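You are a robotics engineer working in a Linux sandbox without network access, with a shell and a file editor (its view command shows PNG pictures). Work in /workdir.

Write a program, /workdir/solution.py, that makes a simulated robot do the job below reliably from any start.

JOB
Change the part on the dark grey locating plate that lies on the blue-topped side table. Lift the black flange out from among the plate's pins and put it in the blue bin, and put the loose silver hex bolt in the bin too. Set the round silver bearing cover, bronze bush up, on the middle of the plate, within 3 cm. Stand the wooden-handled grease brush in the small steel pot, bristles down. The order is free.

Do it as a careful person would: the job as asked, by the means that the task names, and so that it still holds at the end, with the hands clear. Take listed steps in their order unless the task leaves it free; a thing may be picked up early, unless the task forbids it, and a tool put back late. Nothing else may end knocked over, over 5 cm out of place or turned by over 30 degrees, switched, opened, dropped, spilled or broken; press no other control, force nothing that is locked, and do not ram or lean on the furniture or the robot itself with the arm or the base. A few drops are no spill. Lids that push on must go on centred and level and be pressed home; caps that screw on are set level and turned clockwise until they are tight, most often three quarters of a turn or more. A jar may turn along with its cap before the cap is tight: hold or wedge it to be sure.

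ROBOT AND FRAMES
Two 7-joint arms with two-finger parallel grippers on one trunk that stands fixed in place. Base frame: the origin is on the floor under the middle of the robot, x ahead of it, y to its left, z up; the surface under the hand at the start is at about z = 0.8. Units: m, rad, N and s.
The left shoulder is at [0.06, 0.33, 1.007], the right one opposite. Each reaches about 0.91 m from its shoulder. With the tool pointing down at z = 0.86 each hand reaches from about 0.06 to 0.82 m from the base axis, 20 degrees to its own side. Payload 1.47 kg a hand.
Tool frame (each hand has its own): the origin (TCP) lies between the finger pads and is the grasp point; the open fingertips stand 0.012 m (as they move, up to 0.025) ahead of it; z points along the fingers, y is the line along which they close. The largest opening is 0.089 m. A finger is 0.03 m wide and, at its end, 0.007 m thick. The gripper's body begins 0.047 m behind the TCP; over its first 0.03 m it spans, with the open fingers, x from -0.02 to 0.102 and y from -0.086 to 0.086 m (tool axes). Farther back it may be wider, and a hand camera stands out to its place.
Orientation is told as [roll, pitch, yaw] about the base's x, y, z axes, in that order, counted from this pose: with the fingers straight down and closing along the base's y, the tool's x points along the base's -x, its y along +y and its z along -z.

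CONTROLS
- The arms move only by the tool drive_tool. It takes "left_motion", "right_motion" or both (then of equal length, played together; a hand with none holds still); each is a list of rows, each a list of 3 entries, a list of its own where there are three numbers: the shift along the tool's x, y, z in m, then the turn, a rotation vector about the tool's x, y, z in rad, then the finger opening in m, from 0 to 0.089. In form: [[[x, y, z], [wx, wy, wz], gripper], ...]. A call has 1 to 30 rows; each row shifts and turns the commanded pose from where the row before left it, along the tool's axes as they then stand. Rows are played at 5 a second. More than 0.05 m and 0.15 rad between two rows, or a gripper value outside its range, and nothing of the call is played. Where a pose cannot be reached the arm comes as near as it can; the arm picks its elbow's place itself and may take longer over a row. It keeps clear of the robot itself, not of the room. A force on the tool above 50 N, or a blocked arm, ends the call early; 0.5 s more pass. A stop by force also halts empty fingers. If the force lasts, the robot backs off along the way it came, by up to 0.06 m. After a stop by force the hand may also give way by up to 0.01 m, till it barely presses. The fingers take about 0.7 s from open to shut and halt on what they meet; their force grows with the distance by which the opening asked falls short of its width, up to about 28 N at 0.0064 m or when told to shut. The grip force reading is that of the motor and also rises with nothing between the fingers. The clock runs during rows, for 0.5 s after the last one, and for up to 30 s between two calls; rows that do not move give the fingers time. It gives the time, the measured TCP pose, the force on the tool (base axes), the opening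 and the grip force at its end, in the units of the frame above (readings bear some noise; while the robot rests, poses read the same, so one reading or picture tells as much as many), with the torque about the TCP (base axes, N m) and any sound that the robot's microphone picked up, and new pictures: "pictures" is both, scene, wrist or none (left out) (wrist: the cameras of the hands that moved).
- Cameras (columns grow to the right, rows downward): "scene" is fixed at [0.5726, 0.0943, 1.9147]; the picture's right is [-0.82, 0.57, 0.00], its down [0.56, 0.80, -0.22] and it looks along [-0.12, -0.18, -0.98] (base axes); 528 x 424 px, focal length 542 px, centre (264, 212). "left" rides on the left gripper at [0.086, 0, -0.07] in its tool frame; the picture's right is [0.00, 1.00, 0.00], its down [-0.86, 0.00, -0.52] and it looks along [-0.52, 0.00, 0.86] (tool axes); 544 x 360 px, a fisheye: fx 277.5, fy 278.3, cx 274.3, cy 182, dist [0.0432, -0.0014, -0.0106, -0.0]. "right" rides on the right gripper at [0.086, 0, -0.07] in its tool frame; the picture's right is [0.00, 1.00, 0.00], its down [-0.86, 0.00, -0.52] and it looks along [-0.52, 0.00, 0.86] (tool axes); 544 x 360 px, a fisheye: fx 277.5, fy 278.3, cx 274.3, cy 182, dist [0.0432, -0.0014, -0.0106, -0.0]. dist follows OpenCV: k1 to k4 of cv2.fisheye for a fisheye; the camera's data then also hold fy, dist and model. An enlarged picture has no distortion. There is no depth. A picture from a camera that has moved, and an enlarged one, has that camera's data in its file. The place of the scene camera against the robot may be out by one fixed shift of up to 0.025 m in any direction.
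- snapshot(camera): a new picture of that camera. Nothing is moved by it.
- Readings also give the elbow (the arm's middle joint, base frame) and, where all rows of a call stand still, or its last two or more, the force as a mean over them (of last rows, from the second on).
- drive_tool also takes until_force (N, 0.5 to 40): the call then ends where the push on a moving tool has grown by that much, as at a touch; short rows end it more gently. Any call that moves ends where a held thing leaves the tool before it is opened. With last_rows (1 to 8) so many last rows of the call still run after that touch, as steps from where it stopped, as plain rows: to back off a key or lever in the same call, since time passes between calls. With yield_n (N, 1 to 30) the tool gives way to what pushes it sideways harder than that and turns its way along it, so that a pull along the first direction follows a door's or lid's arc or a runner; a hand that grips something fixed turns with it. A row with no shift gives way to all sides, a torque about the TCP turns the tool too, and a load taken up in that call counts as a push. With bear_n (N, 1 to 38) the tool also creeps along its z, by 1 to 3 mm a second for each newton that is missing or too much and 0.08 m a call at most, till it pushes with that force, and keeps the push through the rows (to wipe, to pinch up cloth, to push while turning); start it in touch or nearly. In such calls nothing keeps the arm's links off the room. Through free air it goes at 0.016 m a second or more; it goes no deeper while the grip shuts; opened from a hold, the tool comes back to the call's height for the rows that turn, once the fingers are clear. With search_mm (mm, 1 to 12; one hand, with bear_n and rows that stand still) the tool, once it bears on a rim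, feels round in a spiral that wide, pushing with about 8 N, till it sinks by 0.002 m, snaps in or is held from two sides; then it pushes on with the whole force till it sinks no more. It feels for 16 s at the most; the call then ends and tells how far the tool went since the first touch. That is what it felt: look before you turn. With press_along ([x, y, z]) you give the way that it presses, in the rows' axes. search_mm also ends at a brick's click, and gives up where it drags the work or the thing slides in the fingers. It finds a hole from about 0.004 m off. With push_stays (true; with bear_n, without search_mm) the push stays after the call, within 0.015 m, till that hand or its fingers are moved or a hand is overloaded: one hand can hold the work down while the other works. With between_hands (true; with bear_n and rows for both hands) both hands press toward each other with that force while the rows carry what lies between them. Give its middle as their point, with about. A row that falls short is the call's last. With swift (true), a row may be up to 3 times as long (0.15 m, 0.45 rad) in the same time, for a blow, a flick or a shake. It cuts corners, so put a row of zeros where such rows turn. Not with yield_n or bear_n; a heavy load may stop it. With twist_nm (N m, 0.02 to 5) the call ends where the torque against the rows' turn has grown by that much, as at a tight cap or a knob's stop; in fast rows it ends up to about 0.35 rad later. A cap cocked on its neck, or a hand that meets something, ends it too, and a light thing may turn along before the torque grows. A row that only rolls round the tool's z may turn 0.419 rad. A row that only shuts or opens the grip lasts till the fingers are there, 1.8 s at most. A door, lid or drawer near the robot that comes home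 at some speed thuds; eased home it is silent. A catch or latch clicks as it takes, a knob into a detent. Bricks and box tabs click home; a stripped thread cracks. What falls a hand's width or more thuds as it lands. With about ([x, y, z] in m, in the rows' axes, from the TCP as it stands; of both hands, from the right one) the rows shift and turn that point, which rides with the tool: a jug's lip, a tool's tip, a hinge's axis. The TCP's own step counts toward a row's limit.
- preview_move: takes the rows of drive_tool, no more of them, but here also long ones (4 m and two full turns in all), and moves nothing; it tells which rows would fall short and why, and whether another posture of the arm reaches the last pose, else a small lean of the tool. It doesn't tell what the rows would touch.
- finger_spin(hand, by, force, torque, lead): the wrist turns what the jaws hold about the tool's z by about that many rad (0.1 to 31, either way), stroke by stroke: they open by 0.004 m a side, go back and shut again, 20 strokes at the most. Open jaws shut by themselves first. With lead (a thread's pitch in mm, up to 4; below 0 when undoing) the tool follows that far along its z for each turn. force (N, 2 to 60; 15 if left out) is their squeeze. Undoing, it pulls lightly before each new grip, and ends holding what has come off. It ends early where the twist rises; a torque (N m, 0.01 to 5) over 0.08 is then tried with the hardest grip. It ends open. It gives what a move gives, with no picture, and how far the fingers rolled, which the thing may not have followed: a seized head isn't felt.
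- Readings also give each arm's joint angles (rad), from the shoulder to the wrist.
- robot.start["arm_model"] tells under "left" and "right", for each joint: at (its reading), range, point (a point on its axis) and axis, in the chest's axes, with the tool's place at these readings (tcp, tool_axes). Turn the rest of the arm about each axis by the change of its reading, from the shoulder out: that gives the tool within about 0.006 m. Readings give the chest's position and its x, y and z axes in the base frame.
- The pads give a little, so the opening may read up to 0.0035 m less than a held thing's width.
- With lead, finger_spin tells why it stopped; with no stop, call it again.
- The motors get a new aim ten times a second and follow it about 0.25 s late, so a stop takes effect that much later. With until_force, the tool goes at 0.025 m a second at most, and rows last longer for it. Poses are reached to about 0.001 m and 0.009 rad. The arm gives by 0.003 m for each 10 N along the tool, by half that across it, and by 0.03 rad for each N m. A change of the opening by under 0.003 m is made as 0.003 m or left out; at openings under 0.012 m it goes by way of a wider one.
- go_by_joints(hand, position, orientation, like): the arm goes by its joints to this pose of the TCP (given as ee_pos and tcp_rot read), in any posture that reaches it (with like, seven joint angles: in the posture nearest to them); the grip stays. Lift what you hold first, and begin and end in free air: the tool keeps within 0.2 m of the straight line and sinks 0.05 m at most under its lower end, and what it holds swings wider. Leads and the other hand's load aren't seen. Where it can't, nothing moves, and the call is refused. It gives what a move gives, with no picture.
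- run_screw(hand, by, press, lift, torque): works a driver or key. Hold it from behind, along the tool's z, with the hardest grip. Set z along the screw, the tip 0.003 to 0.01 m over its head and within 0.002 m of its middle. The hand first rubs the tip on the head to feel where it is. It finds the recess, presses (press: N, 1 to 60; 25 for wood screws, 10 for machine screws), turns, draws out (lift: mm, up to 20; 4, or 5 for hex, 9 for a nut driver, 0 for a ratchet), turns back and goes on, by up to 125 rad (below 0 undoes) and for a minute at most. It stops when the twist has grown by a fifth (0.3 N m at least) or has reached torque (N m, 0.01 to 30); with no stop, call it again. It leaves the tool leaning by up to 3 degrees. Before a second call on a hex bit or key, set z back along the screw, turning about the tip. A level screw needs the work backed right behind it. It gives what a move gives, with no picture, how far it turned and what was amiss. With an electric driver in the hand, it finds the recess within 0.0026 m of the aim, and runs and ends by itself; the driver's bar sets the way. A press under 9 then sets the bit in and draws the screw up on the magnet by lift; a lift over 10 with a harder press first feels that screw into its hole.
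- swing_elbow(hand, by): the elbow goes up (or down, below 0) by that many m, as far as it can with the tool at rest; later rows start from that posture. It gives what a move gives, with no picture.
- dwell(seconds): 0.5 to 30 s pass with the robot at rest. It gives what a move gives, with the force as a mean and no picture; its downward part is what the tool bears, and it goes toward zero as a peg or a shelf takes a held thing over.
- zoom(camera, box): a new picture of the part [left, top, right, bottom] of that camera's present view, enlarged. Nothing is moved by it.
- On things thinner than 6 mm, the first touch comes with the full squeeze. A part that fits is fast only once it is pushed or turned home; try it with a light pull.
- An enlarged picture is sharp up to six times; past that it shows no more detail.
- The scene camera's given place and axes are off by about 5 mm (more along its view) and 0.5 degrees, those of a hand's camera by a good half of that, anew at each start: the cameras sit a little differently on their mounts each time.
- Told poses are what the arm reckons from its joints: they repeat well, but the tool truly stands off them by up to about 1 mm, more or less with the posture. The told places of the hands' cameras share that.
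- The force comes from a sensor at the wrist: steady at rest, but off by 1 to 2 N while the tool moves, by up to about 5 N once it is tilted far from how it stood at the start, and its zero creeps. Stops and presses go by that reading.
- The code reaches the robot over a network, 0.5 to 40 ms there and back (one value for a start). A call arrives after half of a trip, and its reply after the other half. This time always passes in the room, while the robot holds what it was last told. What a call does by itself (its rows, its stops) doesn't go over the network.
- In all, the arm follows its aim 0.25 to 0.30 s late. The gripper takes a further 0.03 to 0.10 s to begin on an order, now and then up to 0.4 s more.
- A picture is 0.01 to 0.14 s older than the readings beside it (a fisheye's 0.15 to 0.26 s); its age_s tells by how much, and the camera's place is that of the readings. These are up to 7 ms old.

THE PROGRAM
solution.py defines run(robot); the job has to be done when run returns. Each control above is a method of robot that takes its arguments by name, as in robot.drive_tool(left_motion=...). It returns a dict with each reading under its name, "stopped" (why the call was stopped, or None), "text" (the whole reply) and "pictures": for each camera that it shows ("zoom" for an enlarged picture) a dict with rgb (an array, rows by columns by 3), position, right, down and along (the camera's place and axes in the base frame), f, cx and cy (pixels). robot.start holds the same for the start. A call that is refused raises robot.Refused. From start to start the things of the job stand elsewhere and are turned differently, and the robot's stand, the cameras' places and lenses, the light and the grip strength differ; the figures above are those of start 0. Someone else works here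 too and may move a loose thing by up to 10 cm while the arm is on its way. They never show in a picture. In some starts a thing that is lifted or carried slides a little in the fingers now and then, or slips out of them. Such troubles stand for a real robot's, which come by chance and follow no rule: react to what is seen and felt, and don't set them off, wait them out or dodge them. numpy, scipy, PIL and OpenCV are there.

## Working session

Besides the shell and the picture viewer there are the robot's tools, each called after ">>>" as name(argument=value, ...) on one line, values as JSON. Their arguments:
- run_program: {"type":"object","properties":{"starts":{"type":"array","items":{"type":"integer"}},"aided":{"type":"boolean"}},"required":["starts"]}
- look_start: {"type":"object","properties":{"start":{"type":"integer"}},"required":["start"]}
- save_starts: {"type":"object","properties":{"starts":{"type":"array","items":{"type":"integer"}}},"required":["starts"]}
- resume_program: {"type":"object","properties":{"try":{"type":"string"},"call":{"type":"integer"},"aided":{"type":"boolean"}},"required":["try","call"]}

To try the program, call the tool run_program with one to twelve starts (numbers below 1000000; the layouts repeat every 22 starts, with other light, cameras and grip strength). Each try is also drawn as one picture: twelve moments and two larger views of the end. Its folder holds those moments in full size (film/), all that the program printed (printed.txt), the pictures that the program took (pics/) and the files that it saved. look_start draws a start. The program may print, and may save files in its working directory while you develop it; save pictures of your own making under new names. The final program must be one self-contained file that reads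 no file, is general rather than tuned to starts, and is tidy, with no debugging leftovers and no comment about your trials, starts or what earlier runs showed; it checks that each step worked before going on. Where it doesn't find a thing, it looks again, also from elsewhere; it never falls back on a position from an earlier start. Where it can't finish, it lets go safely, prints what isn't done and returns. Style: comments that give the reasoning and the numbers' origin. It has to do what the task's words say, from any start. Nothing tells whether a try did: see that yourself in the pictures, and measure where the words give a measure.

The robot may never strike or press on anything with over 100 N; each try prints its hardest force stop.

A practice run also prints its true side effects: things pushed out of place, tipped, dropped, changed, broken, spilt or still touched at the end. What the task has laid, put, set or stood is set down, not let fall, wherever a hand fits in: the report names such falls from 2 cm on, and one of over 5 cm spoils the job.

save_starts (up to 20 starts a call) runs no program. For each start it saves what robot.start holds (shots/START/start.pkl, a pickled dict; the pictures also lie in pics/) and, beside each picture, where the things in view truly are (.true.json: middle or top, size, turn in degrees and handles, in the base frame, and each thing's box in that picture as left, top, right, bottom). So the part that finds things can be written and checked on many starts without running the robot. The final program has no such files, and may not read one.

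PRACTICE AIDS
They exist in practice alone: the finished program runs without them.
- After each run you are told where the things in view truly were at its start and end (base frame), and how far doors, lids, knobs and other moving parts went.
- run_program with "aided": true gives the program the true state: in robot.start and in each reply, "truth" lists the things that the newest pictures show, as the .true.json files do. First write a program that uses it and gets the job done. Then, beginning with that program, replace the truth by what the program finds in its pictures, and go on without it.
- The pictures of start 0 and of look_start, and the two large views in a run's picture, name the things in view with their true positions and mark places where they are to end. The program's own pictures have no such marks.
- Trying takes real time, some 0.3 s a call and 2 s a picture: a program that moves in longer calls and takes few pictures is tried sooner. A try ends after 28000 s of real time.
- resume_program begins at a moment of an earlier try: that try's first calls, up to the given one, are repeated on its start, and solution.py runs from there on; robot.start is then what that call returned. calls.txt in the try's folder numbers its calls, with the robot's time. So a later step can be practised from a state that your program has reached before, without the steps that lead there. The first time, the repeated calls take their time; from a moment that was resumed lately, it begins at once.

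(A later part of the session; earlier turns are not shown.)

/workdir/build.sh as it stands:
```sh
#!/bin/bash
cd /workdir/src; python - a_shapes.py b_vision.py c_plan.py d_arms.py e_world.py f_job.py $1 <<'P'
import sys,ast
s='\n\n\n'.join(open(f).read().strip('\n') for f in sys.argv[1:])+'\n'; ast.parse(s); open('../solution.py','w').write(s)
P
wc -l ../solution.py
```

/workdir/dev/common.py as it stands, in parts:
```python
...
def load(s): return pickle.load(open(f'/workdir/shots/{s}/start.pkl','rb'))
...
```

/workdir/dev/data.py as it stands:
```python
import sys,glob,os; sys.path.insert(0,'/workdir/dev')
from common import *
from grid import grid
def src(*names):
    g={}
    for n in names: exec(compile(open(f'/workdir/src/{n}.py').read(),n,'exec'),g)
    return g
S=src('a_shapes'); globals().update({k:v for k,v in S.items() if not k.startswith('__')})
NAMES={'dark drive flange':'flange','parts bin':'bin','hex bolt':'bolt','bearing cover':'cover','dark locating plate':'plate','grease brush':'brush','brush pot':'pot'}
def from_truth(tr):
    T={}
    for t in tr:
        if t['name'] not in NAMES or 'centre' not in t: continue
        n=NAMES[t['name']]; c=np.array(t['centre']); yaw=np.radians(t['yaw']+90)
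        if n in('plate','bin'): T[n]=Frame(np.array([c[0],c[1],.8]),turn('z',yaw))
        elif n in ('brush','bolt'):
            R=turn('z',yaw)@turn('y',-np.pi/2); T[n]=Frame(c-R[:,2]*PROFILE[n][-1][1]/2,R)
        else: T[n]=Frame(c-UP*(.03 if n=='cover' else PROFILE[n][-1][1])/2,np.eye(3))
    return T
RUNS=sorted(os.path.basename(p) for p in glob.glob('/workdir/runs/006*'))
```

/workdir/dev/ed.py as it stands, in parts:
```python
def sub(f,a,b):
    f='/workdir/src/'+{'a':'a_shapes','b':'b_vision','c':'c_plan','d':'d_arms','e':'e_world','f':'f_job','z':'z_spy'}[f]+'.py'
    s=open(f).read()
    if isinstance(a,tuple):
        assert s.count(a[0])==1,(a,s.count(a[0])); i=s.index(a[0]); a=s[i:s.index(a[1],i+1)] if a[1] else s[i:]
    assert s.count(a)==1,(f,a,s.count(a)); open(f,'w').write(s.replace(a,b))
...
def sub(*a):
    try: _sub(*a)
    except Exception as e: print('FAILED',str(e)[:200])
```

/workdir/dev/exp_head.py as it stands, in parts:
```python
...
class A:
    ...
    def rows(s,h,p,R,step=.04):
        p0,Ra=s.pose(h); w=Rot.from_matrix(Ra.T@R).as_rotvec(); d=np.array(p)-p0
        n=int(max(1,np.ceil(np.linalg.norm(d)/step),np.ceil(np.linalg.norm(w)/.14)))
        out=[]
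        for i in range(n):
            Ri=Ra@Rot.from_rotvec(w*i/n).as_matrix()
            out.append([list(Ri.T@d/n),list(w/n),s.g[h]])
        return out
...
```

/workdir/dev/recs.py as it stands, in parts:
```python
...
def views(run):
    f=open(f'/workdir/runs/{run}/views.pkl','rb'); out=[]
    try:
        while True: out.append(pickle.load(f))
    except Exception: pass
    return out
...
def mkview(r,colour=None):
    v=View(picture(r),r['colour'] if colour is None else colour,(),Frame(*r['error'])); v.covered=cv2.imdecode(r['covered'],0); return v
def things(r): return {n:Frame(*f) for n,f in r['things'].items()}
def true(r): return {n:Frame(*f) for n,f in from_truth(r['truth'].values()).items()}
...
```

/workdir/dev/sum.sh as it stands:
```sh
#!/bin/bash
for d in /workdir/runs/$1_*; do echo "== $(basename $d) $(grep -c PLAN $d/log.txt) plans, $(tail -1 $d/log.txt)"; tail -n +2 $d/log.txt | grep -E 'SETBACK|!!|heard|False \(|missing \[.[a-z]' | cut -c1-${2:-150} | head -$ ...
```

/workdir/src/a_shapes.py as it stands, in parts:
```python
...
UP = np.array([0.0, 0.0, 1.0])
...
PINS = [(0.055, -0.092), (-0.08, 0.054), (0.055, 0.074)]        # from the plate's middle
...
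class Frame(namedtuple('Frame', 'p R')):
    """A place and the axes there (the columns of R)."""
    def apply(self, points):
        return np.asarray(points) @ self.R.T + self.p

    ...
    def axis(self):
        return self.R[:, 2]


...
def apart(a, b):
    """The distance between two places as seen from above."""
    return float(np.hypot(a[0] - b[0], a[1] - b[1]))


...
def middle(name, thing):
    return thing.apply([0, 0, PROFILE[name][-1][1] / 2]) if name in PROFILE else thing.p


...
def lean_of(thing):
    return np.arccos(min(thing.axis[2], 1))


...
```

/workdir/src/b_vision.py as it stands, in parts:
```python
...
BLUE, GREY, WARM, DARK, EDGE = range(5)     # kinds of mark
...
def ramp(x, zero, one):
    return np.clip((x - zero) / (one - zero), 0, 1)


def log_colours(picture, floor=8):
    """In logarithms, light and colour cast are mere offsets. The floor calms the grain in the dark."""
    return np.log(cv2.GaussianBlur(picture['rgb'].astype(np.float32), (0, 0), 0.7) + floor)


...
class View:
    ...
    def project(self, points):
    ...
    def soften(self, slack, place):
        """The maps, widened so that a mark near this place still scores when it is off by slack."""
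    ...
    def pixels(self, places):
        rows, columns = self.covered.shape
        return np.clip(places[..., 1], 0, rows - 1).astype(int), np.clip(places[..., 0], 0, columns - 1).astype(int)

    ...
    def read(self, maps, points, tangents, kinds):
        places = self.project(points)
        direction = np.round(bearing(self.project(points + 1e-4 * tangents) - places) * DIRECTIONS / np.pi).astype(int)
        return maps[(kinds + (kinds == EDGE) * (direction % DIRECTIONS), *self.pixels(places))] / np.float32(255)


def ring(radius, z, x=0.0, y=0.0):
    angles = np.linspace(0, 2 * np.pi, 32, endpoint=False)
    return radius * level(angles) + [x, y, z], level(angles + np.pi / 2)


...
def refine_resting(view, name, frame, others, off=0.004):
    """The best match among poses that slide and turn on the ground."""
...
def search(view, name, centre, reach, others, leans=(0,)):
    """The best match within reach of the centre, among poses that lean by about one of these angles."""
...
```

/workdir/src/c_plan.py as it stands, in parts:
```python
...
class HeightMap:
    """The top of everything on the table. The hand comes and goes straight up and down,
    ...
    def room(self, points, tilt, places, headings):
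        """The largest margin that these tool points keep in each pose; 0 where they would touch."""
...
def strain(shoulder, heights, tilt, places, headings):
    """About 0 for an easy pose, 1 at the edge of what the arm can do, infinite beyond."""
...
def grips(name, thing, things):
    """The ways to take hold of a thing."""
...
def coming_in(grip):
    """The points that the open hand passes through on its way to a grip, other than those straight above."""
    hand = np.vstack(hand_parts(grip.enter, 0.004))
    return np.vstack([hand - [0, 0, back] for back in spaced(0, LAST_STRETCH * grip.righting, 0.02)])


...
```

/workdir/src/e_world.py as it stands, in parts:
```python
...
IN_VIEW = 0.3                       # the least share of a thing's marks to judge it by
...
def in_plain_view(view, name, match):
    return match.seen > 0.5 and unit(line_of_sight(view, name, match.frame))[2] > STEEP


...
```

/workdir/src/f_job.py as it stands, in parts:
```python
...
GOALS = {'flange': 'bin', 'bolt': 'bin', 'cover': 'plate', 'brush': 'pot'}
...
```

```bash
cd /workdir; dev/sum.sh 021 170 12 | grep -v 'False ('; echo; head -24 runs/021_start144/log.txt | cut -c1-170; echo; head -14 runs/021_start147/log.txt | cut -c1-170; echo; grep -B6 -A6 'fingers closed' runs/021_start154/log.txt | cut -c1-170
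```

```text
== 021_start144 8 plans, 204 342.8 END cpu 80
 27  52.9 SETBACK in transfer the flange is not where it was
 43  77.3 SETBACK in transfer the flange is not where it was
 59 110.4 SETBACK in transfer stopped in row 6 (right hand): the held thing left the tool; the commanded pose is now the measured one
== 021_start145 5 plans, 179 304.2 END cpu 61
== 021_start146 6 plans, 160 257.0 END cpu 53
 96 156.1 look right cover pla 0 bin 1 fla 2 cov 21!! pot 1 bru 1 bol 0
== 021_start147 5 plans, 166 275.6 END cpu 60
 27  52.2 SETBACK in transfer the flange is not where it was
== 021_start148 5 plans, 174 294.6 END cpu 61
== 021_start149 7 plans, 184 312.7 END cpu 66
 50 104.5 look left flange pla 1 bin 1 fla 20!! cov 1 pot 1 bru 1 bol 1
== 021_start150 5 plans, 172 291.9 END cpu 62
== 021_start151 8 plans, 215 382.0 END cpu 82
 33  67.4 SETBACK in transfer stopped in row 6 (right hand): the held thing left the tool; the commanded pose is now the measured one
177 319.6 SETBACK in transfer stopped in row 7 (left hand): the held thing left the tool; the commanded pose is now the measured one
== 021_start152 6 plans, 208 354.0 END cpu 71
== 021_start153 5 plans, 174 297.4 END cpu 62
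== 021_start154 8 plans, 220 396.2 END cpu 86
 86 167.5 SETBACK in transfer the fingers closed to 0.018 m instead of 0.010 m
137 254.7 SETBACK in transfer stopped in row 6 (right hand): the held thing left the tool; the commanded pose is now the measured one
154 285.5 SETBACK in transfer stopped in row 6 (right hand): the held thing left the tool; the commanded pose is now the measured one
== 021_start159 6 plans, 181 317.2 END cpu 66
 67 122.7 look left bin pla 1 bin 1 fla 2 cov 1 pot 1 bru 0 *bol 8!! [ 0.007 -0.     0.02 ] 0.0099
 73 129.2 look left bin pla 1 bin 1 fla 2 cov 1 pot 1 bru 0 *bol 8!! [ 0.007 -0.     0.02 ] 0.0099
125 220.6 SETBACK in transfer stopped in row 6 (left hand): the held thing left the tool; the commanded pose is now the measured one
143 257.1 SETBACK in transfer stopped in row 9 (left hand): the held thing left the tool; the commanded pose is now the measured one

 10  20.1 survey pla 29!! bin 25!! fla 28!! cov 29!! pot 27!! bru 29!! bol 28!! missing [] []
 18  37.1 survey pla 4 bin 6 fla 4 cov 3 pot 4 bru 3 bol 3 missing [] []
 19  37.1 PLAN flange staged right room 20 h0 t27 [ 0.729 -0.054  0.856] -> right room 20 h40 t27 [ 0.433 -0.066  0.842]
 21  49.0 look right flange pla 2 bin 6 fla 2 cov 3 pot 4 bru 3 bol 3
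 23  52.9   follow flange False (360, 544, 3)
 27  52.9   follow flange None (848, 1056, 3)
 27  52.9 SETBACK in transfer the flange is not where it was
 34  62.4 survey pla 4 bin 6 fla 2 cov 3 pot 4 bru 3 bol 3 missing [] []
 35  62.4 PLAN flange staged right room 20 h10 t20 [ 0.728 -0.052  0.856] -> right room 20 h40 t20 [ 0.434 -0.066  0.842]
 37  73.3 look right flange pla 2 bin 6 fla 2 cov 3 pot 4 bru 3 bol 3
 39  77.3   follow flange False (360, 544, 3)
 43  77.3   follow flange None (848, 1056, 3)
 43  77.3 SETBACK in transfer the flange is not where it was
 50  87.2 survey pla 4 bin 5 fla 2 cov 3 pot 4 bru 3 bol 3 missing [] []
 51  87.2 PLAN flange staged right room 20 h10 t20 [ 0.729 -0.052  0.856] -> right room 20 h10 t20 [ 0.433 -0.065  0.842]
 53  98.4 look right flange pla 2 bin 5 fla 2 cov 3 pot 4 bru 3 bol 3
 55 102.4 look right flange pla 4 bin 5 fla 2 cov 3 pot 4 bru 3 bol 3
 57 106.6 look right flange pla 4 bin 5 fla 2 cov 3 pot 4 bru 3 bol 3
 59 110.4 stop stopped in row 6 (right hand): the held thing left the tool; the commanded pose is now the [([0.729, -0.0526, 0.9496], [-0.3, 0.1, -0.1], 0.0)]
 59 110.4 SETBACK in transfer stopped in row 6 (right hand): the held thing left the tool; the commanded pose is now the measured one
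 67 119.6 survey pla 4 bin 5 fla 4 cov 3 pot 4 bru 3 bol 3 missing [] []
 68 119.6 PLAN flange staged right room 20 h10 t20 [ 0.728 -0.058  0.856] -> right room 20 h50 t20 [ 0.434 -0.066  0.842]
 70 130.9 look right flange pla 3 bin 5 fla 2 cov 3 pot 4 bru 3 bol 3
 72 134.5 look right flange pla 3 bin 5 fla 3 cov 3 pot 4 bru 3 bol 3

 10  20.1 survey pla 25!! bin 27!! fla 26!! cov 29!! pot 28!! bru 30!! bol 28!! missing [] []
 18  37.1 survey pla 3 bin 3 fla 2 cov 3 pot 4 bru 4 bol 4 missing [] []
 19  37.1 PLAN flange staged left room 20 h0 t27 [ 0.728 -0.048  0.856] -> left room 20 h30 t27 [0.673 0.204 0.842]
 21  48.2 look left flange pla 1 bin 3 fla 1 cov 3 pot 4 bru 4 bol 4
 23  52.2   follow flange False (360, 544, 3)
 27  52.2   follow flange None (848, 1056, 3)
 27  52.2 SETBACK in transfer the flange is not where it was
 34  62.5 survey pla 1 bin 3 fla 2 cov 3 pot 4 bru 4 bol 4 missing [] []
 35  62.5 PLAN flange  right room 20 h20 t14 [ 0.701 -0.12   0.868] -> right room 8 h20 t14 [0.457 0.154 0.857]
 37  74.3 look right flange pla 3 bin 3 fla 3 cov 3 pot 4 bru 4 bol 4
 39  77.6 look right flange pla 3 bin 3 fla 2 cov 3 pot 4 bru 4 bol 4
 41  81.4 look right flange pla 3 bin 3 fla 2 cov 3 pot 4 bru 4 bol 4
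 44  86.8 look right None pla 3 bin 3 cov 3 pot 4 bru 4 bol 4 *fla 2 [-0.011 -0.001  0.02 ] 0.0464
 45  86.8   put False right room 8 h20 t13 [0.458 0.153 0.858]

 71 133.2 DONE flange
 77 140.5 survey pla 2 bin 3 fla 2 cov 1 pot 1 bru 1 bol 1 missing [] []
 78 140.5 PLAN bolt  left room 6 h219 t-10 [ 0.319 -0.006  0.829] -> left room 8 h-10 t-10 [0.342 0.124 0.833]
 80 154.9 look left bolt pla 2 bin 3 fla 2 cov 1 pot 0 bru 2 bol 1
 82 159.6 look left bolt pla 2 bin 3 fla 2 cov 1 pot 1 bru 2 bol 1
 84 163.4 look left bolt pla 2 bin 3 fla 2 cov 1 pot 1 bru 2 bol 1
 86 167.5 SETBACK in transfer the fingers closed to 0.018 m instead of 0.010 m
 93 177.1 survey pla 2 bin 3 fla 2 cov 1 pot 1 bru 2 bol 1 missing [] []
 94 177.1 PLAN bolt  left room 4 h-140 t0 [ 0.313 -0.011  0.826] -> left room 10 h-20 t0 [0.336 0.124 0.83 ]
 96 191.9 look left bolt pla 2 bin 3 fla 2 cov 1 pot 0 bru 2 bol 1
 98 196.8 look left bolt pla 2 bin 3 fla 2 cov 1 pot 0 bru 1 bol 1
100 200.5 look left bolt pla 2 bin 3 fla 2 cov 1 pot 0 bru 1 bol 2
103 205.0 look left None pla 2 bin 3 fla 2 cov 1 pot 1 bru 2 *bol 2 [-0.005 -0.     0.018] 0.0099
```

```bash
cd /workdir/dev && cat recs.py t_w.py; python t_w.py 021_start144:23 021_start144:39
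```

```text
from data import *
G=src('a_shapes','b_vision','c_plan','d_arms','e_world','f_job'); globals().update({k:v for k,v in G.items() if not k.startswith('__') and k!='run'})
def views(run):
    f=open(f'/workdir/runs/{run}/views.pkl','rb'); out=[]
    try:
        while True: out.append(pickle.load(f))
    except Exception: pass
    return out
def picture(r): return dict(r['pic'],rgb=cv2.imdecode(r['pic']['rgb'],1))
def mkview(r,colour=None):
    v=View(picture(r),r['colour'] if colour is None else colour,(),Frame(*r['error'])); v.covered=cv2.imdecode(r['covered'],0); return v
def things(r): return {n:Frame(*f) for n,f in r['things'].items()}
def true(r): return {n:Frame(*f) for n,f in from_truth(r['truth'].values()).items()}
def draw(view,found,S=2):
    im=cv2.resize(view.picture['rgb'][...,::-1],None,fx=S,fy=S,interpolation=cv2.INTER_CUBIC)
    for n,f in found.items():
        m=marks_of(n,f,view.camera.p)
        for uv,k,w in zip(view.project(m.points)*S-.5,m.kinds,m.weights):
            if k==4: cv2.circle(im,tuple(np.round(np.clip(uv,-1e4,1e4)*16).astype(int)),10,(0,255,0),-1,cv2.LINE_AA,4)
    return im
from recs import *
ims=[]
for a in sys.argv[1:]:
    run,n=a.split(':'); R=views(run); i=int(np.argmin([abs(r['n']-int(n)) for r in R])); r=R[i]; v=mkview(r); T=things(r)
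    if r['load']:
        h=r['load'][1]; rd=r['readings']; T[r['load'][0]]=Frame(np.array(rd[h+'_ee_pos']),turn('xyz',rd[h+'_tcp_rot'])@np.diag([-1.,1,-1]))@Frame(*r['load'][2])
    ims.append(cv2.resize(draw(v,T),(660,437),interpolation=cv2.INTER_AREA)); print(r['n'],r['cam'],{n:(t['centre'],t['yaw'],t['tilt']) for n,t in r['truth'].items() if n in('bolt','brush')},'bolt' in T and (middle('bolt',T['bolt']).round(4),np.degrees(yaw_of('bolt',T['bolt'])).round()))
if len(ims)%2: ims.append(ims[0]*0)
cv2.imwrite('../view/g.png',np.vstack([np.hstack(ims[i:i+2]) for i in range(0,len(ims),2)]))
23 right {'bolt': ([0.326, -0.007, 0.807], -90.0, 95), 'brush': ([0.31, -0.155, 0.811], -90.0, 92)} (array([ 0.3274, -0.0095,  0.808 ]), np.float64(171.0))
39 right {'bolt': ([0.326, -0.007, 0.807], -90.0, 95), 'brush': ([0.31, -0.155, 0.811], -90.0, 92)} (array([ 0.3274, -0.0094,  0.808 ]), np.float64(171.0))
```

View /workdir/view/g.png

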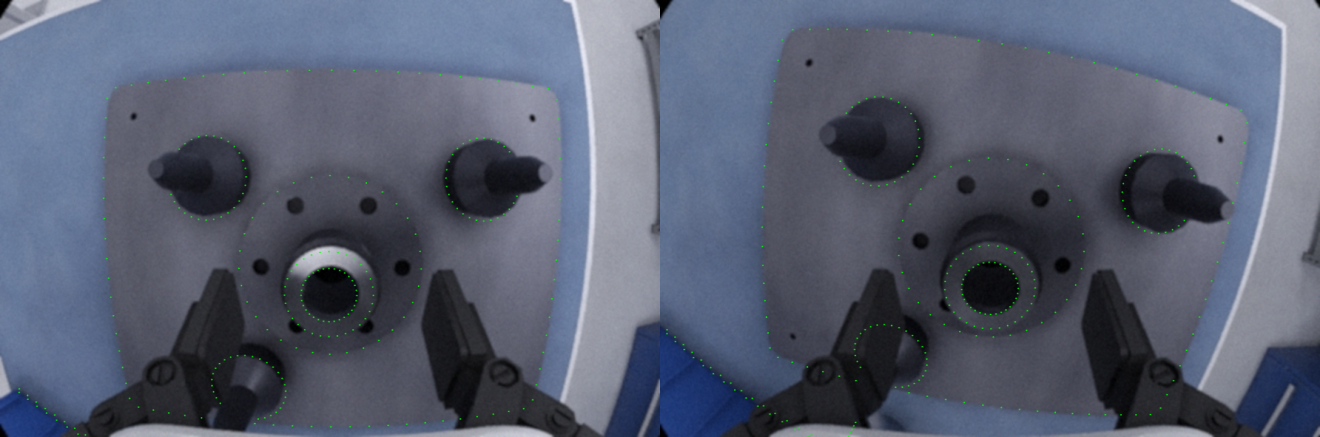

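```bash
cd /workdir/dev && cat > t_fits.py <<'E'
from recs import *
import glob,os
name=sys.argv[1]; rows=[]
for pre in sys.argv[2:]:
  for d in sorted(glob.glob(f'/workdir/runs/{pre}_*')):
    run_=os.path.basename(d); out=[]
    for r in views(run_):
        if r['cam']=='scene' or r['load']: continue
        T=things(r)
        if name not in T or name not in r['truth']: continue
        c=T[name].apply([0,0,.015]) if name=='cover' else middle(name,T[name])
        if apart(c,r['truth'][name]['centre'])>.006: continue
        if apart(r['readings'][r['cam']+'_ee_pos'],c)>.05: continue
        v=mkview(r); m=refine_resting(v,name,T[name],{k:f for k,f in T.items() if k!=name})
        out.append((round(m.fit,2),r['n'],round(m.seen,2)))
    if out: print(run_,sorted(out)[:3],flush=True)
E
python t_fits.py flange 021 016 015 2>&1 | sed 's/np.float64//g' | cut -c1-120
```

```text
021_start144 [((0.41), 39, (1.0)), ((0.44), 23, (1.0)), ((0.45), 55, (1.0))]
021_start145 [((0.53), 23, (1.0)), ((0.57), 25, (0.69)), ((0.66), 21, (1.0))]
021_start146 [((0.65), 23, (1.0)), ((0.67), 25, (0.69)), ((0.69), 21, (1.0))]
021_start147 [((0.59), 21, (1.0)), ((0.69), 41, (0.72)), ((0.7), 39, (1.0))]
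021_start148 [((0.63), 23, (0.91)), ((0.64), 21, (1.0)), ((0.71), 50, (1.0))]
021_start149 [((0.52), 23, (1.0)), ((0.59), 25, (0.72)), ((0.66), 21, (1.0))]
021_start150 [((0.67), 21, (1.0)), ((0.68), 23, (0.93)), ((0.68), 50, (1.0))]
021_start151 [((0.62), 29, (0.96)), ((0.67), 44, (0.98)), ((0.68), 21, (1.0))]
021_start152 [((0.67), 21, (1.0)), ((0.67), 23, (0.92)), ((0.7), 49, (1.0))]
021_start153 [((0.54), 25, (0.69)), ((0.55), 23, (1.0)), ((0.7), 21, (1.0))]
021_start154 [((0.56), 23, (1.0)), ((0.59), 25, (0.73)), ((0.68), 21, (1.0))]
021_start159 [((0.63), 25, (0.68)), ((0.65), 23, (1.0)), ((0.7), 21, (1.0))]
016_start110 [((0.5), 25, (0.76)), ((0.63), 23, (1.0)), ((0.66), 21, (1.0))]
016_start111 [((0.65), 23, (0.94)), ((0.67), 21, (1.0)), ((0.7), 50, (1.0))]
016_start120 [((0.64), 21, (1.0)), ((0.66), 50, (1.0)), ((0.69), 48, (1.0))]
016_start121 [((0.49), 23, (0.97)), ((0.61), 21, (1.0)), ((0.62), 25, (0.66))]
016_start127 [((0.48), 23, (1.0)), ((0.55), 25, (0.74)), ((0.63), 21, (1.0))]
016_start128 [((0.64), 23, (0.93)), ((0.67), 21, (1.0)), ((0.76), 25, (0.76))]
016_start131 [((0.47), 23, (1.0)), ((0.49), 25, (0.67)), ((0.66), 21, (1.0))]
016_start137 [((0.58), 25, (0.71)), ((0.62), 23, (1.0)), ((0.67), 21, (1.0))]
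016_start42 [((0.65), 61, (0.73)), ((0.66), 45, (0.73)), ((0.68), 43, (1.0))]
016_start47 [((0.58), 25, (0.73)), ((0.62), 23, (1.0)), ((0.64), 51, (1.0))]
016_start70 [((0.54), 45, (0.7)), ((0.59), 43, (1.0)), ((0.64), 21, (1.0))]
016_start77 [((0.54), 23, (0.98)), ((0.62), 25, (0.67)), ((0.65), 48, (1.0))]
015_start126 [((0.5), 23, (1.0)), ((0.64), 21, (1.0)), ((0.64), 25, (0.74))]
015_start129 [((0.67), 27, (0.98)), ((0.69), 21, (1.0)), ((0.69), 56, (1.0))]
015_start132 [((0.59), 25, (0.69)), ((0.65), 23, (1.0)), ((0.66), 21, (1.0))]
015_start135 [((0.43), 23, (1.0)), ((0.54), 25, (0.71)), ((0.59), 21, (1.0))]
015_start136 [((0.53), 23, (0.99)), ((0.62), 25, (0.71)), ((0.66), 21, (1.0))]
015_start137 [((0.59), 25, (0.73)), ((0.62), 23, (1.0)), ((0.66), 21, (1.0))]
015_start138 [((0.63), 25, (0.73)), ((0.69), 21, (1.0)), ((0.69), 23, (1.0))]
015_start139 [((0.61), 31, (0.67)), ((0.62), 29, (1.0)), ((0.67), 21, (1.0))]
015_start140 [((0.46), 23, (0.94)), ((0.57), 25, (0.65)), ((0.65), 21, (1.0))]
015_start141 [((0.62), 50, (1.0)), ((0.66), 52, (0.77)), ((0.67), 21, (0.98))]
015_start142 [((0.65), 23, (0.94)), ((0.65), 50, (1.0)), ((0.67), 21, (1.0))]
015_start143 [((0.62), 23, (0.97)), ((0.63), 25, (0.7)), ((0.63), 68, (0.76))]
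```

```bash
cd /workdir/dev && cat > t_fits2.py <<'E'
from recs import *
import glob,os
name='flange'; rows=[]
for pre in sys.argv[1:]:
  for d in sorted(glob.glob(f'/workdir/runs/{pre}_*')):
    run_=os.path.basename(d); sc=0
    for r in views(run_):
        if r['load'] or r['n']<15: continue
        T=things(r)
        if r['cam']=='scene':
            if name not in r['truth'] or sc>3 or r['truth'][name]['tilt']>2: continue
            sc+=1; T=true(r)
        else:
            if name not in T or name not in r['truth']: continue
            c=middle(name,T[name])
            if apart(c,r['truth'][name]['centre'])>.006: continue
            if apart(r['readings'][r['cam']+'_ee_pos'],c)>.05: continue
        v=mkview(r); m=refine_resting(v,name,T[name],{k:f for k,f in T.items() if k!=name})
        if m.seen<.6: continue
        f=m.frame; lg=(log_colours(v.picture)-r['colour'])[...,1]; maps=v.soften(.0008,f.p)
        def br(rad,z): return np.median(lg[v.pixels(v.project(f.apply(ring(rad,z)[0])))])
        def ed(rad,z):
            p,t=ring(rad,z); return v.read(maps,f.apply(p),t@f.R.T,np.full(32,EDGE)).mean()
        rows.append([r['cam']=='scene',f.p[2]-.8,m.fit,br(.008,.065),br(.016,.065),br(.045,.012),ed(.0125,.065),ed(.02,.065),ed(.024,.057),ed(.056,.012),ed(.056,0),np.linalg.norm(v.camera.p-f.p)])
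R=np.array(rows); np.save('/tmp/ff.npy',R)
np.set_printoptions(precision=2,suppress=True,linewidth=200)
print('scene z fit bore top disc e_bore e_top e_hub e_disc e_foot dist')
for s in (0,1):
  for lo,hi in((-.01,.001),(.001,.008),(.008,.02)):
    k=(R[:,0]==s)&(R[:,1]>lo)&(R[:,1]<hi)
    if k.any(): print(k.sum()); print(np.percentile(R[k],[0,10,50,90,100],axis=0))
E
python t_fits2.py 021 016 015
```

```text
scene z fit bore top disc e_bore e_top e_hub e_disc e_foot dist
86
[[ 0.    0.    0.62 -2.36 -0.43 -1.16  0.54  0.24  0.24  0.27  0.22  0.15]
 [ 0.    0.    0.66 -2.16 -0.16 -1.06  0.63  0.29  0.31  0.35  0.27  0.16]
 [ 0.    0.    0.71 -1.93  0.15 -0.8   0.81  0.46  0.39  0.5   0.32  0.21]
 [ 0.    0.    0.76 -1.63  0.46 -0.56  0.84  0.59  0.51  0.6   0.39  0.27]
 [ 0.    0.    0.79 -1.5   0.64 -0.36  0.86  0.63  0.55  0.68  0.44  0.28]]
2
[[ 0.    0.    0.72 -1.14  0.63 -0.58  0.79  0.66  0.62  0.54  0.45  0.42]
 [ 0.    0.    0.72 -1.13  0.63 -0.58  0.79  0.66  0.62  0.54  0.45  0.42]
 [ 0.    0.    0.73 -1.12  0.64 -0.57  0.79  0.66  0.62  0.54  0.46  0.42]
 [ 0.    0.    0.73 -1.11  0.65 -0.56  0.79  0.67  0.63  0.54  0.46  0.42]
 [ 0.    0.    0.73 -1.1   0.65 -0.56  0.79  0.67  0.63  0.54  0.46  0.42]]
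132
[[ 0.    0.01  0.41 -2.5  -1.06 -1.44  0.48  0.12  0.23  0.19  0.11  0.14]
 [ 0.    0.01  0.53 -2.37 -0.65 -1.13  0.6   0.26  0.33  0.25  0.14  0.15]
 [ 0.    0.01  0.65 -1.85 -0.11 -0.73  0.8   0.45  0.43  0.38  0.18  0.21]
 [ 0.    0.02  0.74 -1.54  0.36 -0.53  0.84  0.58  0.51  0.48  0.27  0.27]
 [ 0.    0.02  0.83 -1.31  0.66 -0.38  0.86  0.61  0.62  0.6   0.34  0.28]]
28
[[ 1.   -0.    0.68 -2.12  0.26 -0.6   0.64  0.46  0.36  0.38  0.29  1.08]
 [ 1.   -0.    0.74 -1.47  0.38 -0.57  0.78  0.62  0.49  0.55  0.43  1.11]
 [ 1.   -0.    0.77 -1.35  0.56 -0.41  0.81  0.67  0.58  0.65  0.53  1.13]
 [ 1.   -0.    0.79 -0.98  0.87 -0.14  0.84  0.72  0.66  0.71  0.58  1.16]
 [ 1.   -0.    0.8  -0.83  0.98  0.01  0.85  0.74  0.69  0.75  0.63  1.5 ]]
69
[[ 1.    0.    0.65 -2.29  0.45 -0.73  0.59  0.45  0.47  0.39  0.18  1.09]
 [ 1.    0.    0.71 -2.16  0.57 -0.61  0.76  0.57  0.53  0.47  0.29  1.11]
 [ 1.    0.    0.77 -1.56  0.67 -0.44  0.8   0.67  0.65  0.63  0.5   1.15]
 [ 1.    0.    0.8  -0.74  0.81 -0.27  0.83  0.71  0.71  0.74  0.62  1.18]
 [ 1.    0.    0.82 -0.54  0.88 -0.16  0.85  0.74  0.74  0.76  0.67  1.49]]
42
[[ 1.    0.01  0.6  -2.13  0.25 -0.58  0.7   0.54  0.27  0.3   0.28  1.04]
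 [ 1.    0.01  0.69 -1.73  0.38 -0.47  0.79  0.61  0.5   0.46  0.39  1.05]
 [ 1.    0.01  0.73 -1.4   0.5  -0.39  0.81  0.67  0.56  0.54  0.45  1.11]
 [ 1.    0.01  0.76 -1.2   0.8  -0.18  0.83  0.71  0.64  0.61  0.51  1.16]
 [ 1.    0.01  0.77 -1.1   0.92 -0.13  0.84  0.73  0.7   0.65  0.57  1.44]]
```

```bash
cd /workdir/dev && cp -r ../src ../src_v21 && cat ed.py && python - <<'E'
from ed import sub
sub('b','BLUE, GREY, WARM, DARK, EDGE = range(5)     # kinds of mark','BLUE, GREY, WARM, DARK, BLACK, EDGE = range(6)      # kinds of mark')
sub('b','''        colours = [ramp(blueness, 0.1, 0.25), ramp(blueness, -0.06, -0.15) - warm, warm, ramp(logs[..., 1], -0.2, -0.9)]
''','''        colours = [ramp(blueness, 0.1, 0.25), ramp(blueness, -0.06, -0.15) - warm, warm,
                   ramp(logs[..., 1], -0.2, -0.9), ramp(logs[..., 1], -0.8, -1.5)]
''')
sub('b','''        return [(EDGE, 2, ring(0.0125, 0.065)), (EDGE, 2, ring(0.02, 0.065)), (EDGE, 3, ring(0.056, 0.012)),
                (DARK, 2, ring(0.008, 0.065)), (DARK, -2, ring(0.016, 0.065)), (WARM, -3, ring(0.014, 0.065))]
''','''        dark = BLACK if np.linalg.norm(eye) < 0.3 else DARK         # right under a hand, both are in its shadow
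        return [(EDGE, 2, ring(0.0125, 0.065)), (EDGE, 2, ring(0.02, 0.065)), (EDGE, 3, ring(0.056, 0.012)),
                (dark, 2, ring(0.008, 0.065)), (dark, -2, ring(0.016, 0.065)), (WARM, -3, ring(0.014, 0.065))]
''')
sub('b',"if k==4","if k==4") if 0 else None
E
sed -i 's/if k==4:/if k==EDGE:/' recs.py; grep -l 'k==4' *.py; python t_fits2.py 021 016 015 | head -19
```

```text
def sub(f,a,b):
    f='/workdir/src/'+{'a':'a_shapes','b':'b_vision','c':'c_plan','d':'d_arms','e':'e_world','f':'f_job','z':'z_spy'}[f]+'.py'
    s=open(f).read()
    if isinstance(a,tuple):
        assert s.count(a[0])==1,(a,s.count(a[0])); i=s.index(a[0]); a=s[i:s.index(a[1],i+1)] if a[1] else s[i:]
    assert s.count(a)==1,(f,a,s.count(a)); open(f,'w').write(s.replace(a,b))
_sub=sub
def sub(*a):
    try: _sub(*a)
    except Exception as e: print('FAILED',str(e)[:200])
t_top2.py
t_top4.py
vis.py
scene z fit bore top disc e_bore e_top e_hub e_disc e_foot dist
85
[[ 0.    0.    0.64 -2.36 -0.43 -1.16  0.56  0.25  0.25  0.27  0.22  0.15]
 [ 0.    0.    0.66 -2.16 -0.16 -1.06  0.62  0.29  0.31  0.36  0.27  0.16]
 [ 0.    0.    0.71 -1.92  0.15 -0.8   0.8   0.45  0.39  0.5   0.32  0.21]
 [ 0.    0.    0.76 -1.63  0.46 -0.56  0.83  0.59  0.51  0.6   0.39  0.27]
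 [ 0.    0.    0.79 -1.5   0.64 -0.36  0.85  0.62  0.55  0.67  0.44  0.28]]
3
[[ 0.    0.    0.72 -1.89  0.15 -0.77  0.79  0.48  0.33  0.54  0.31  0.2 ]
 [ 0.    0.    0.72 -1.74  0.25 -0.73  0.79  0.52  0.39  0.54  0.34  0.25]
 [ 0.    0.    0.73 -1.14  0.63 -0.58  0.79  0.66  0.62  0.54  0.45  0.42]
 [ 0.    0.    0.75 -1.11  0.64 -0.57  0.83  0.67  0.62  0.56  0.46  0.42]
 [ 0.    0.    0.75 -1.1   0.65 -0.56  0.83  0.67  0.63  0.56  0.46  0.42]]
132
[[ 0.    0.01  0.52 -2.5  -1.06 -1.44  0.48  0.13  0.24  0.19  0.11  0.14]
 [ 0.    0.01  0.61 -2.37 -0.65 -1.12  0.6   0.27  0.32  0.26  0.15  0.15]
 [ 0.    0.01  0.67 -1.85 -0.11 -0.73  0.8   0.46  0.43  0.38  0.19  0.21]
 [ 0.    0.02  0.75 -1.54  0.36 -0.53  0.84  0.58  0.51  0.49  0.27  0.27]
 [ 0.    0.02  0.83 -1.32  0.66 -0.38  0.87  0.62  0.6   0.59  0.34  0.28]]
```

```bash
cd /workdir/dev && for n in cover brush bolt; do echo $n; python t_fits.py $n 021 016 015 2>&1 | sed 's/np.float64//g' | sort -t'(' -k3 | head -5 | cut -c1-120; done
```

```text
cover
016_start131 [((0.73), 162, (0.83)), ((0.76), 142, (0.84)), ((0.76), 178, (0.83))]
016_start110 [((0.75), 136, (0.83)), ((0.79), 134, (0.94)), ((0.81), 126, (1.0))]
016_start137 [((0.76), 132, (0.83)), ((0.77), 130, (0.95)), ((0.79), 128, (1.0))]
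016_start47 [((0.76), 141, (0.81)), ((0.78), 139, (0.95)), ((0.8), 137, (0.82))]
021_start144 [((0.76), 153, (0.84)), ((0.79), 151, (0.96)), ((0.8), 149, (1.0))]
brush
016_start120 [((0.69), 75, (1.0)), ((0.69), 93, (1.0)), ((0.69), 132, (1.0))]
015_start137 [((0.7), 202, (0.69)), ((0.71), 172, (0.68)), ((0.72), 107, (0.96))]
021_start147 [((0.75), 135, (1.0)), ((0.76), 137, (1.0)), ((0.79), 139, (0.94))]
021_start151 [((0.75), 188, (1.0)), ((0.76), 171, (1.0)), ((0.76), 190, (1.0))]
021_start145 [((0.76), 148, (1.0)), ((0.79), 150, (1.0)), ((0.82), 152, (0.94))]
bolt
015_start132 [(0.0, 109, (0.0)), ((0.76), 93, (0.98)), ((0.81), 91, (1.0))]
021_start154 [((0.61), 100, (1.0)), ((0.71), 84, (0.98)), ((0.75), 82, (1.0))]
016_start110 [((0.69), 59, (1.0)), ((0.73), 76, (1.0)), ((0.76), 57, (1.0))]
021_start152 [((0.74), 86, (1.0)), ((0.79), 88, (0.95)), ((0.82), 84, (1.0))]
016_start137 [((0.76), 60, (1.0)), ((0.76), 80, (1.0)), ((0.77), 62, (1.0))]
```

```bash
cd /workdir/dev && sed -i 's/k==4/k==5/' t_top4.py vis.py; cat > t_fits3.py <<'E'
from recs import *
import glob,os,collections
S=collections.defaultdict(list)
for pre in sys.argv[1:]:
  for d in sorted(glob.glob(f'/workdir/runs/{pre}_*')):
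    run_=os.path.basename(d); R=views(run_)
    for r in R:
        if r['n']<15: continue
        T=things(r)
        if r['cam']=='scene':
            if r['load'] or apart(r['readings']['left_ee_pos'],[.06,.33])>.45 or abs(r['readings']['left_ee_pos'][1])<.6 or abs(r['readings']['right_ee_pos'][1])<.6: continue
            if r is not R[-1] and r['n']>20: continue
            try: T=true(r)
            except Exception as e: continue
            v=mkview(r); end=r is R[-1]
            if end and 'pot' in T: T['brush']=Frame(T['pot'].p+.004*UP,np.eye(3))
            for n in T:
                if end and n=='brush': continue
                o={k:f for k,f in T.items() if k!=n}
                m=search(v,n,middle(n,T[n]),.02,o)
                S['scene '+('end ' if end else 'start ')+n].append((round(float(m.fit),2),round(float(m.seen),2),run_[4:],r['n']))
        elif r['load']:
            n=GOALS[r['load'][0]]
            if n not in T or apart(r['readings'][r['cam']+'_ee_pos'],T[n].p)>.1: continue
            v=mkview(r); m=refine_resting(v,n,T[n],{k:f for k,f in T.items() if k!=n})
            if m.seen>IN_VIEW: S[r['load'][0]+' over '+n+(' plain' if in_plain_view(v,n,m) else '')].append((round(float(m.fit),2),round(float(m.seen),2),run_[4:],r['n']))
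for k in sorted(S): print(k,len(S[k]),'median',np.median([x[0] for x in S[k]]).round(2),sorted(S[k])[:3])
E
timeout 570 python t_fits3.py 021 016 015
```

```text
bolt over bin 21 median 0.74 [(0.64, 0.3, 'start121', 136), (0.69, 0.41, 'start159', 67), (0.69, 0.42, 'start137', 59)]
bolt over bin plain 16 median 0.73 [(0.66, 0.63, 'start147', 83), (0.71, 0.55, 'start121', 128), (0.71, 0.59, 'start144', 125)]
brush over pot 72 median 0.57 [(0.41, 0.81, 'start147', 152), (0.44, 0.67, 'start121', 251), (0.45, 0.8, 'start145', 165)]
brush over pot plain 3 median 0.62 [(0.62, 0.95, 'start132', 179), (0.62, 0.97, 'start154', 200), (0.64, 0.96, 'start110', 167)]
cover over plate 66 median 0.57 [(0.48, 0.41, 'start110', 147), (0.49, 0.45, 'start135', 135), (0.49, 0.47, 'start135', 133)]
cover over plate plain 40 median 0.62 [(0.54, 0.52, 'start135', 131), (0.55, 0.51, 'start110', 145), (0.56, 0.5, 'start111', 131)]
flange over bin 11 median 0.59 [(0.37, 0.34, 'start143', 95), (0.53, 0.4, 'start137', 43), (0.54, 0.3, 'start137', 34)]
flange over bin plain 33 median 0.68 [(0.55, 0.63, 'start77', 59), (0.57, 0.65, 'start152', 60), (0.57, 0.69, 'start121', 60)]
scene end bin 36 median 0.75 [(0.6, 0.91, 'start70', 222), (0.63, 0.84, 'start121', 264), (0.63, 0.87, 'start129', 260)]
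scene end bolt 36 median 0.78 [(0.49, 0.75, 'start120', 193), (0.55, 1.0, 'start42', 231), (0.59, 1.0, 'start137', 340)]
scene end cover 36 median 0.86 [(0.23, 1.0, 'start137', 340), (0.81, 1.0, 'start159', 181), (0.83, 1.0, 'start129', 260)]
scene end flange 36 median 0.77 [(0.27, 0.98, 'start120', 193), (0.66, 1.0, 'start147', 166), (0.68, 0.9, 'start70', 222)]
scene end plate 36 median 0.0 [(0.0, 0.0, 'start110', 187), (0.0, 0.0, 'start111', 176), (0.0, 0.0, 'start120', 193)]
scene end pot 36 median 0.3 [(0.0, 0.0, 'start111', 176), (0.0, 0.0, 'start127', 195), (0.0, 0.0, 'start138', 148)]
scene start bin 36 median 0.75 [(0.62, 0.91, 'start70', 18), (0.63, 0.84, 'start121', 18), (0.64, 0.87, 'start129', 18)]
scene start bolt 36 median 0.78 [(0.66, 1.0, 'start148', 18), (0.67, 1.0, 'start110', 18), (0.7, 1.0, 'start70', 18)]
scene start brush 36 median 0.75 [(0.69, 1.0, 'start148', 18), (0.69, 1.0, 'start70', 18), (0.71, 1.0, 'start129', 18)]
scene start cover 36 median 0.84 [(0.78, 0.93, 'start121', 18), (0.78, 1.0, 'start129', 18), (0.8, 1.0, 'start159', 18)]
scene start flange 36 median 0.73 [(0.6, 1.0, 'start129', 18), (0.66, 1.0, 'start136', 18), (0.69, 1.0, 'start110', 18)]
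scene start plate 36 median 0.0 [(0.0, 0.0, 'start110', 18), (0.0, 0.0, 'start111', 18), (0.0, 0.0, 'start120', 18)]
scene start pot 36 median 0.69 [(0.49, 0.94, 'start154', 18), (0.5, 0.94, 'start129', 18), (0.56, 0.94, 'start110', 18)]
```

```bash
cd /workdir && diff -r src_v21 src; cd dev && python t_w.py 021_start154:84 021_start154:100
```

```text
diff -r src_v21/b_vision.py src/b_vision.py
7c7
< BLUE, GREY, WARM, DARK, EDGE = range(5)     # kinds of mark
---
> BLUE, GREY, WARM, DARK, BLACK, EDGE = range(6)      # kinds of mark
53c53,54
<         colours = [ramp(blueness, 0.1, 0.25), ramp(blueness, -0.06, -0.15) - warm, warm, ramp(logs[..., 1], -0.2, -0.9)]
---
>         colours = [ramp(blueness, 0.1, 0.25), ramp(blueness, -0.06, -0.15) - warm, warm,
>                    ramp(logs[..., 1], -0.2, -0.9), ramp(logs[..., 1], -0.8, -1.5)]
206a208
>         dark = BLACK if np.linalg.norm(eye) < 0.3 else DARK         # right under a hand, both are in its shadow
208c210
<                 (DARK, 2, ring(0.008, 0.065)), (DARK, -2, ring(0.016, 0.065)), (WARM, -3, ring(0.014, 0.065))]
---
>                 (dark, 2, ring(0.008, 0.065)), (dark, -2, ring(0.016, 0.065)), (WARM, -3, ring(0.014, 0.065))]
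84 left {'bolt': ([0.326, -0.007, 0.807], -90.0, 95), 'brush': ([0.31, -0.155, 0.811], -90.0, 92)} (array([ 0.3267, -0.007 ,  0.808 ]), np.float64(175.0))
100 left {'bolt': ([0.317, -0.009, 0.807], -43.0, 95), 'brush': ([0.31, -0.155, 0.811], -90.0, 92)} (array([ 0.3175, -0.0078,  0.808 ]), np.float64(-141.0))
```

View /workdir/view/g.png

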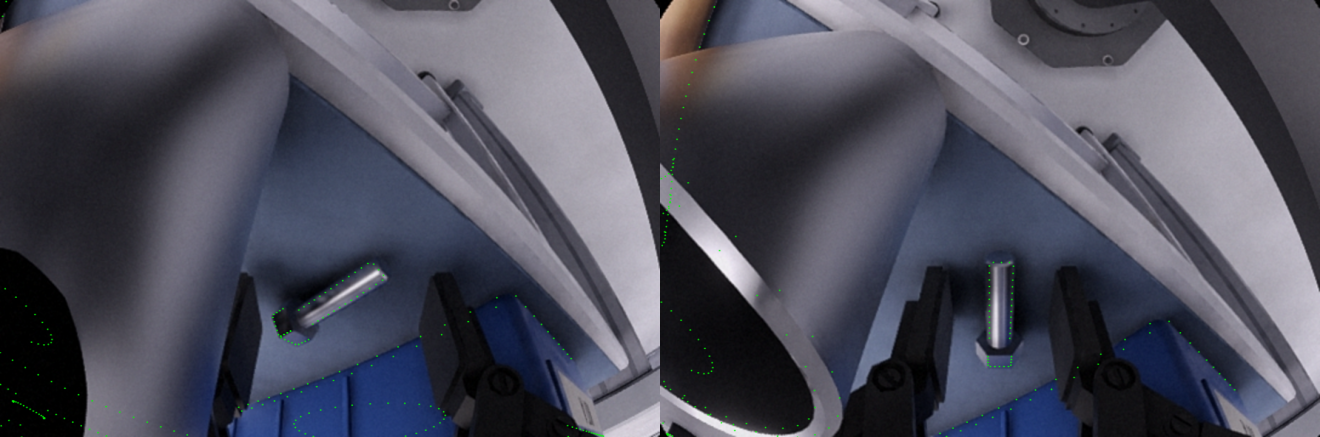

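```bash
cd /workdir/dev && ls ../runs/019_start126/*.pkl && cat > t_np.py <<'E'
from recs import *
import glob
f=sorted(glob.glob('../runs/019_start126/noplan_*.pkl'))[0]
T,table,a=pickle.load(open(f,'rb')); T={n:Frame(*x) for n,x in T.items()}
fl=T['flange']; print(fl.p.round(3),fl.axis.round(2),np.degrees(lean_of(fl)),[T['plate'].apply([x,y,0]).round(3) for x,y in PINS])
sh={'left':np.array([.06,.33,1.007]),'right':np.array([.06,-.33,1.007])}
H=HeightMap({n:x for n,x in T.items() if n!='flange'})
for g in grips('flange',fl,T):
    print('tilt %.0f h %.0f'%(np.degrees(g.tilt),np.degrees(g.headings[0])),g.places.round(3),'room',H.room(coming_in(g),g.tilt,g.places,g.headings),{h:strain(s,H,g.tilt,g.places,g.headings).round(2) for h,s in sh.items()})
E
python t_np.py
```

```text
../runs/019_start126/noplan_122.pkl
../runs/019_start126/noplan_126.pkl
../runs/019_start126/noplan_130.pkl
../runs/019_start126/noplan_134.pkl
../runs/019_start126/noplan_138.pkl
../runs/019_start126/noplan_142.pkl
../runs/019_start126/noplan_146.pkl
../runs/019_start126/noplan_21.pkl
../runs/019_start126/views.pkl
[ 0.704 -0.021  0.861] [ 0.28 -0.79  0.55] 56.61006710983462 [array([ 0.835, -0.141,  0.8  ]), array([0.7  , 0.005, 0.8  ]), array([0.835, 0.025, 0.8  ])]
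tilt 37 h 110 [[ 0.716 -0.055  0.884]] room [0.02] {'left': array([inf]), 'right': array([inf])}
tilt -37 h -70 [[ 0.716 -0.055  0.884]] room [0.02] {'left': array([inf]), 'right': array([inf])}
tilt 17 h 110 [[ 0.716 -0.055  0.885]] room [0.02] {'left': array([inf]), 'right': array([inf])}
tilt -17 h -70 [[ 0.716 -0.055  0.885]] room [0.02] {'left': array([inf]), 'right': array([inf])}
tilt -3 h 110 [[ 0.715 -0.053  0.883]] room [0.02] {'left': array([inf]), 'right': array([inf])}
tilt 3 h -70 [[ 0.715 -0.053  0.883]] room [0.02] {'left': array([inf]), 'right': array([inf])}
tilt -13 h 110 [[ 0.715 -0.051  0.882]] room [0.02] {'left': array([inf]), 'right': array([inf])}
tilt 13 h -70 [[ 0.715 -0.051  0.882]] room [0.02] {'left': array([inf]), 'right': array([inf])}
tilt -23 h 110 [[ 0.714 -0.048  0.88 ]] room [0.014] {'left': array([inf]), 'right': array([inf])}
tilt 23 h -70 [[ 0.714 -0.048  0.88 ]] room [0.02] {'left': array([inf]), 'right': array([inf])}
```

```bash
cd /workdir && python - <<'E'
import glob,re,os
for d in sorted(glob.glob('runs/0*')):
    f=d+'/log.txt'
    if not os.path.exists(f): continue
    L=open(f).read().splitlines(); last={}; cur=None
    for l in L:
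        m=re.search(r'PLAN (\w+)',l)
        if m: cur=m.group(1)
        if 'SETBACK' in l and ('left the tool' in l or 'slipped' in l) and cur: last[cur]=l[:110]
        m=re.search(r'DONE (\w+)',l)
        if m: last.pop(m.group(1),None)
    if last: print(d,last)
E
ls runs/021_start144; head -c 600 runs/021_start144/calls.txt
```

```text
runs/009_start32 {'bolt': ' 92 166.1 SETBACK in transfer stopped in row 13 (left hand): the held thing left the tool; the commanded pose '}
runs/009_start42 {'bolt': '447 826.5 SETBACK in transfer stopped in row 15 (left hand): the held thing left the tool; the commanded pose ', 'brush': '517 946.3 SETBACK in transfer stopped in row 8 (left hand): the held thing left the tool; the commanded pose i'}
runs/013_start121 {'bolt': '129 253.3 SETBACK in transfer stopped in row 13 (left hand): the held thing left the tool; the commanded pose '}
runs/014_start126 {'flange': ' 30  65.7 SETBACK in transfer stopped in row 7 (right hand): the held thing left the tool; the commanded pose '}
runs/014_start129 {'brush': '176 324.7 SETBACK in transfer stopped in row 10 (left hand): the held thing left the tool; the commanded pose '}
runs/015_start129 {'cover': '204 345.6 SETBACK in transfer the cover slipped out of the fingers'}
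runs/015_start137 {'cover': ' 89 158.9 SETBACK in transfer stopped in row 7 (right hand): the held thing left the tool; the commanded pose '}
runs/016_start120 {'flange': ' 58 109.5 SETBACK in transfer stopped in row 6 (right hand): the held thing left the tool; the commanded pose '}
calls.txt
film
film.png
log.txt
pics
printed.txt
solution.py
views.pkl
1 7.0 s drive_tool
2 8.4 s drive_tool
3 10.4 s go_by_joints
4 16.9 s drive_tool
5 18.3 s drive_tool
6 20.1 s go_by_joints
7 20.1 s zoom
8 20.2 s zoom
9 20.2 s zoom
10 20.2 s zoom
11 29.4 s drive_tool
12 29.4 s snapshot
13 36.3 s drive_tool
14 37.1 s go_by_joints
15 37.1 s zoom
16 37.1 s zoom
17 37.2 s zoom
18 37.2 s zoom
19 43.0 s preview_move
20 49.0 s drive_tool
21 49.0 s snapshot
22 52.9 s drive_tool
23 52.9 s snapshot
24 53.5 s zoom
25 53.6 s zoom
26 53.6 s zoom
27 53.6 s zoom
28 55.6 s drive_tool
29 61.6 s drive_tool
30 62.4 s go_by_joints
31 62.5 s zoom
32 62.5 s zoom
33 62.5 s zoom
34 6
```

```bash
cd /workdir && ./build.sh z_spy.py && sed -n '/^11[0-9] /,/^14[0-9] /p' runs/013_start121/log.txt | cut -c1-200; grep -B3 -A3 'slipped out' runs/015_start129/log.txt | cut -c1-200
```

```text
1694 ../solution.py
110 215.4 DONE flange
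117 222.0 survey pla 1 bin 1 fla 3 cov 2 pot 0 bru 2 bol 3 missing [] []
118 222.0 PLAN bolt  left room 20 h352 t0 [ 0.369 -0.007  0.826] -> left room 8 h-40 t0 [0.443 0.227 0.83 ]
120 236.2 look left bolt pla 1 bin 1 fla 1 cov 2 pot 0 bru 2 bol 1
122 241.1 look left bolt pla 1 bin 1 fla 1 cov 2 pot 0 bru 2 bol 1
124 244.6 look left bolt pla 1 bin 1 fla 1 cov 2 pot 0 bru 2 bol 1
127 249.8 look left None pla 1 bin 1 fla 0 cov 2 pot 0 bru 1 *bol 1 [0.005 0.    0.019] 0.0099
128 249.8   put False left room 8 h-40 t0 [0.443 0.227 0.831]
129 253.3 stop stopped in row 13 (left hand): the held thing left the tool; the commanded pose is now the [([0.4435, 0.2281, 0.9733], [0.0, 0.1, -0.2], 0.0)]
129 253.3 heard thud
129 253.3 SETBACK in transfer stopped in row 13 (left hand): the held thing left the tool; the commanded pose is now the measured one
136 259.6 survey pla 1 bin 1 fla 0 cov 2 pot 0 bru 1 bol 3 missing [] []
137 259.6 PLAN cover  right room 20 h70 t35 [ 0.403 -0.236  0.838] -> right room 14 h50 t35 [ 0.779 -0.051  0.852]
139 270.1 look right cover pla 1 bin 1 fla 0 cov 1 pot 1 bru 1 bol 3
141 274.8 look right cover pla 1 bin 1 fla 0 cov 1 pot 1 bru 1 bol 3
202 343.3 stop stopped in row 6 (right hand): the held thing left the tool; the commanded pose is now the [([0.7822, -0.0499, 0.8919], [0.0, -0.2, -0.3], 0.0136)]
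203 343.3 look right plate pla 2 bin 3 fla 0 pot 1 bru 1 bol 2 *cov 2 [-0.007  0.     0.012] 0.0136
204 345.6 stop stopped in row 5 (right hand): the force on the tool changed by as much as was asked; the  [([0.7811, -0.0522, 0.8794], [-0.5, -0.6, 0.4], 0.0)]
204 345.6 SETBACK in transfer the cover slipped out of the fingers
212 355.7 survey pla 2 bin 3 fla 0 cov 3 pot 1 bru 1 bol 2 missing [] []
213 355.7 PLAN brush  left room 20 h358 t40 [ 0.314 -0.152  0.83 ] -> left room 20 h40 t-50 [0.475 0.016 0.934]
216 367.5 look left brush pla 2 bin 3 fla 0 cov 3 pot 1 bru 0 bol 2
```

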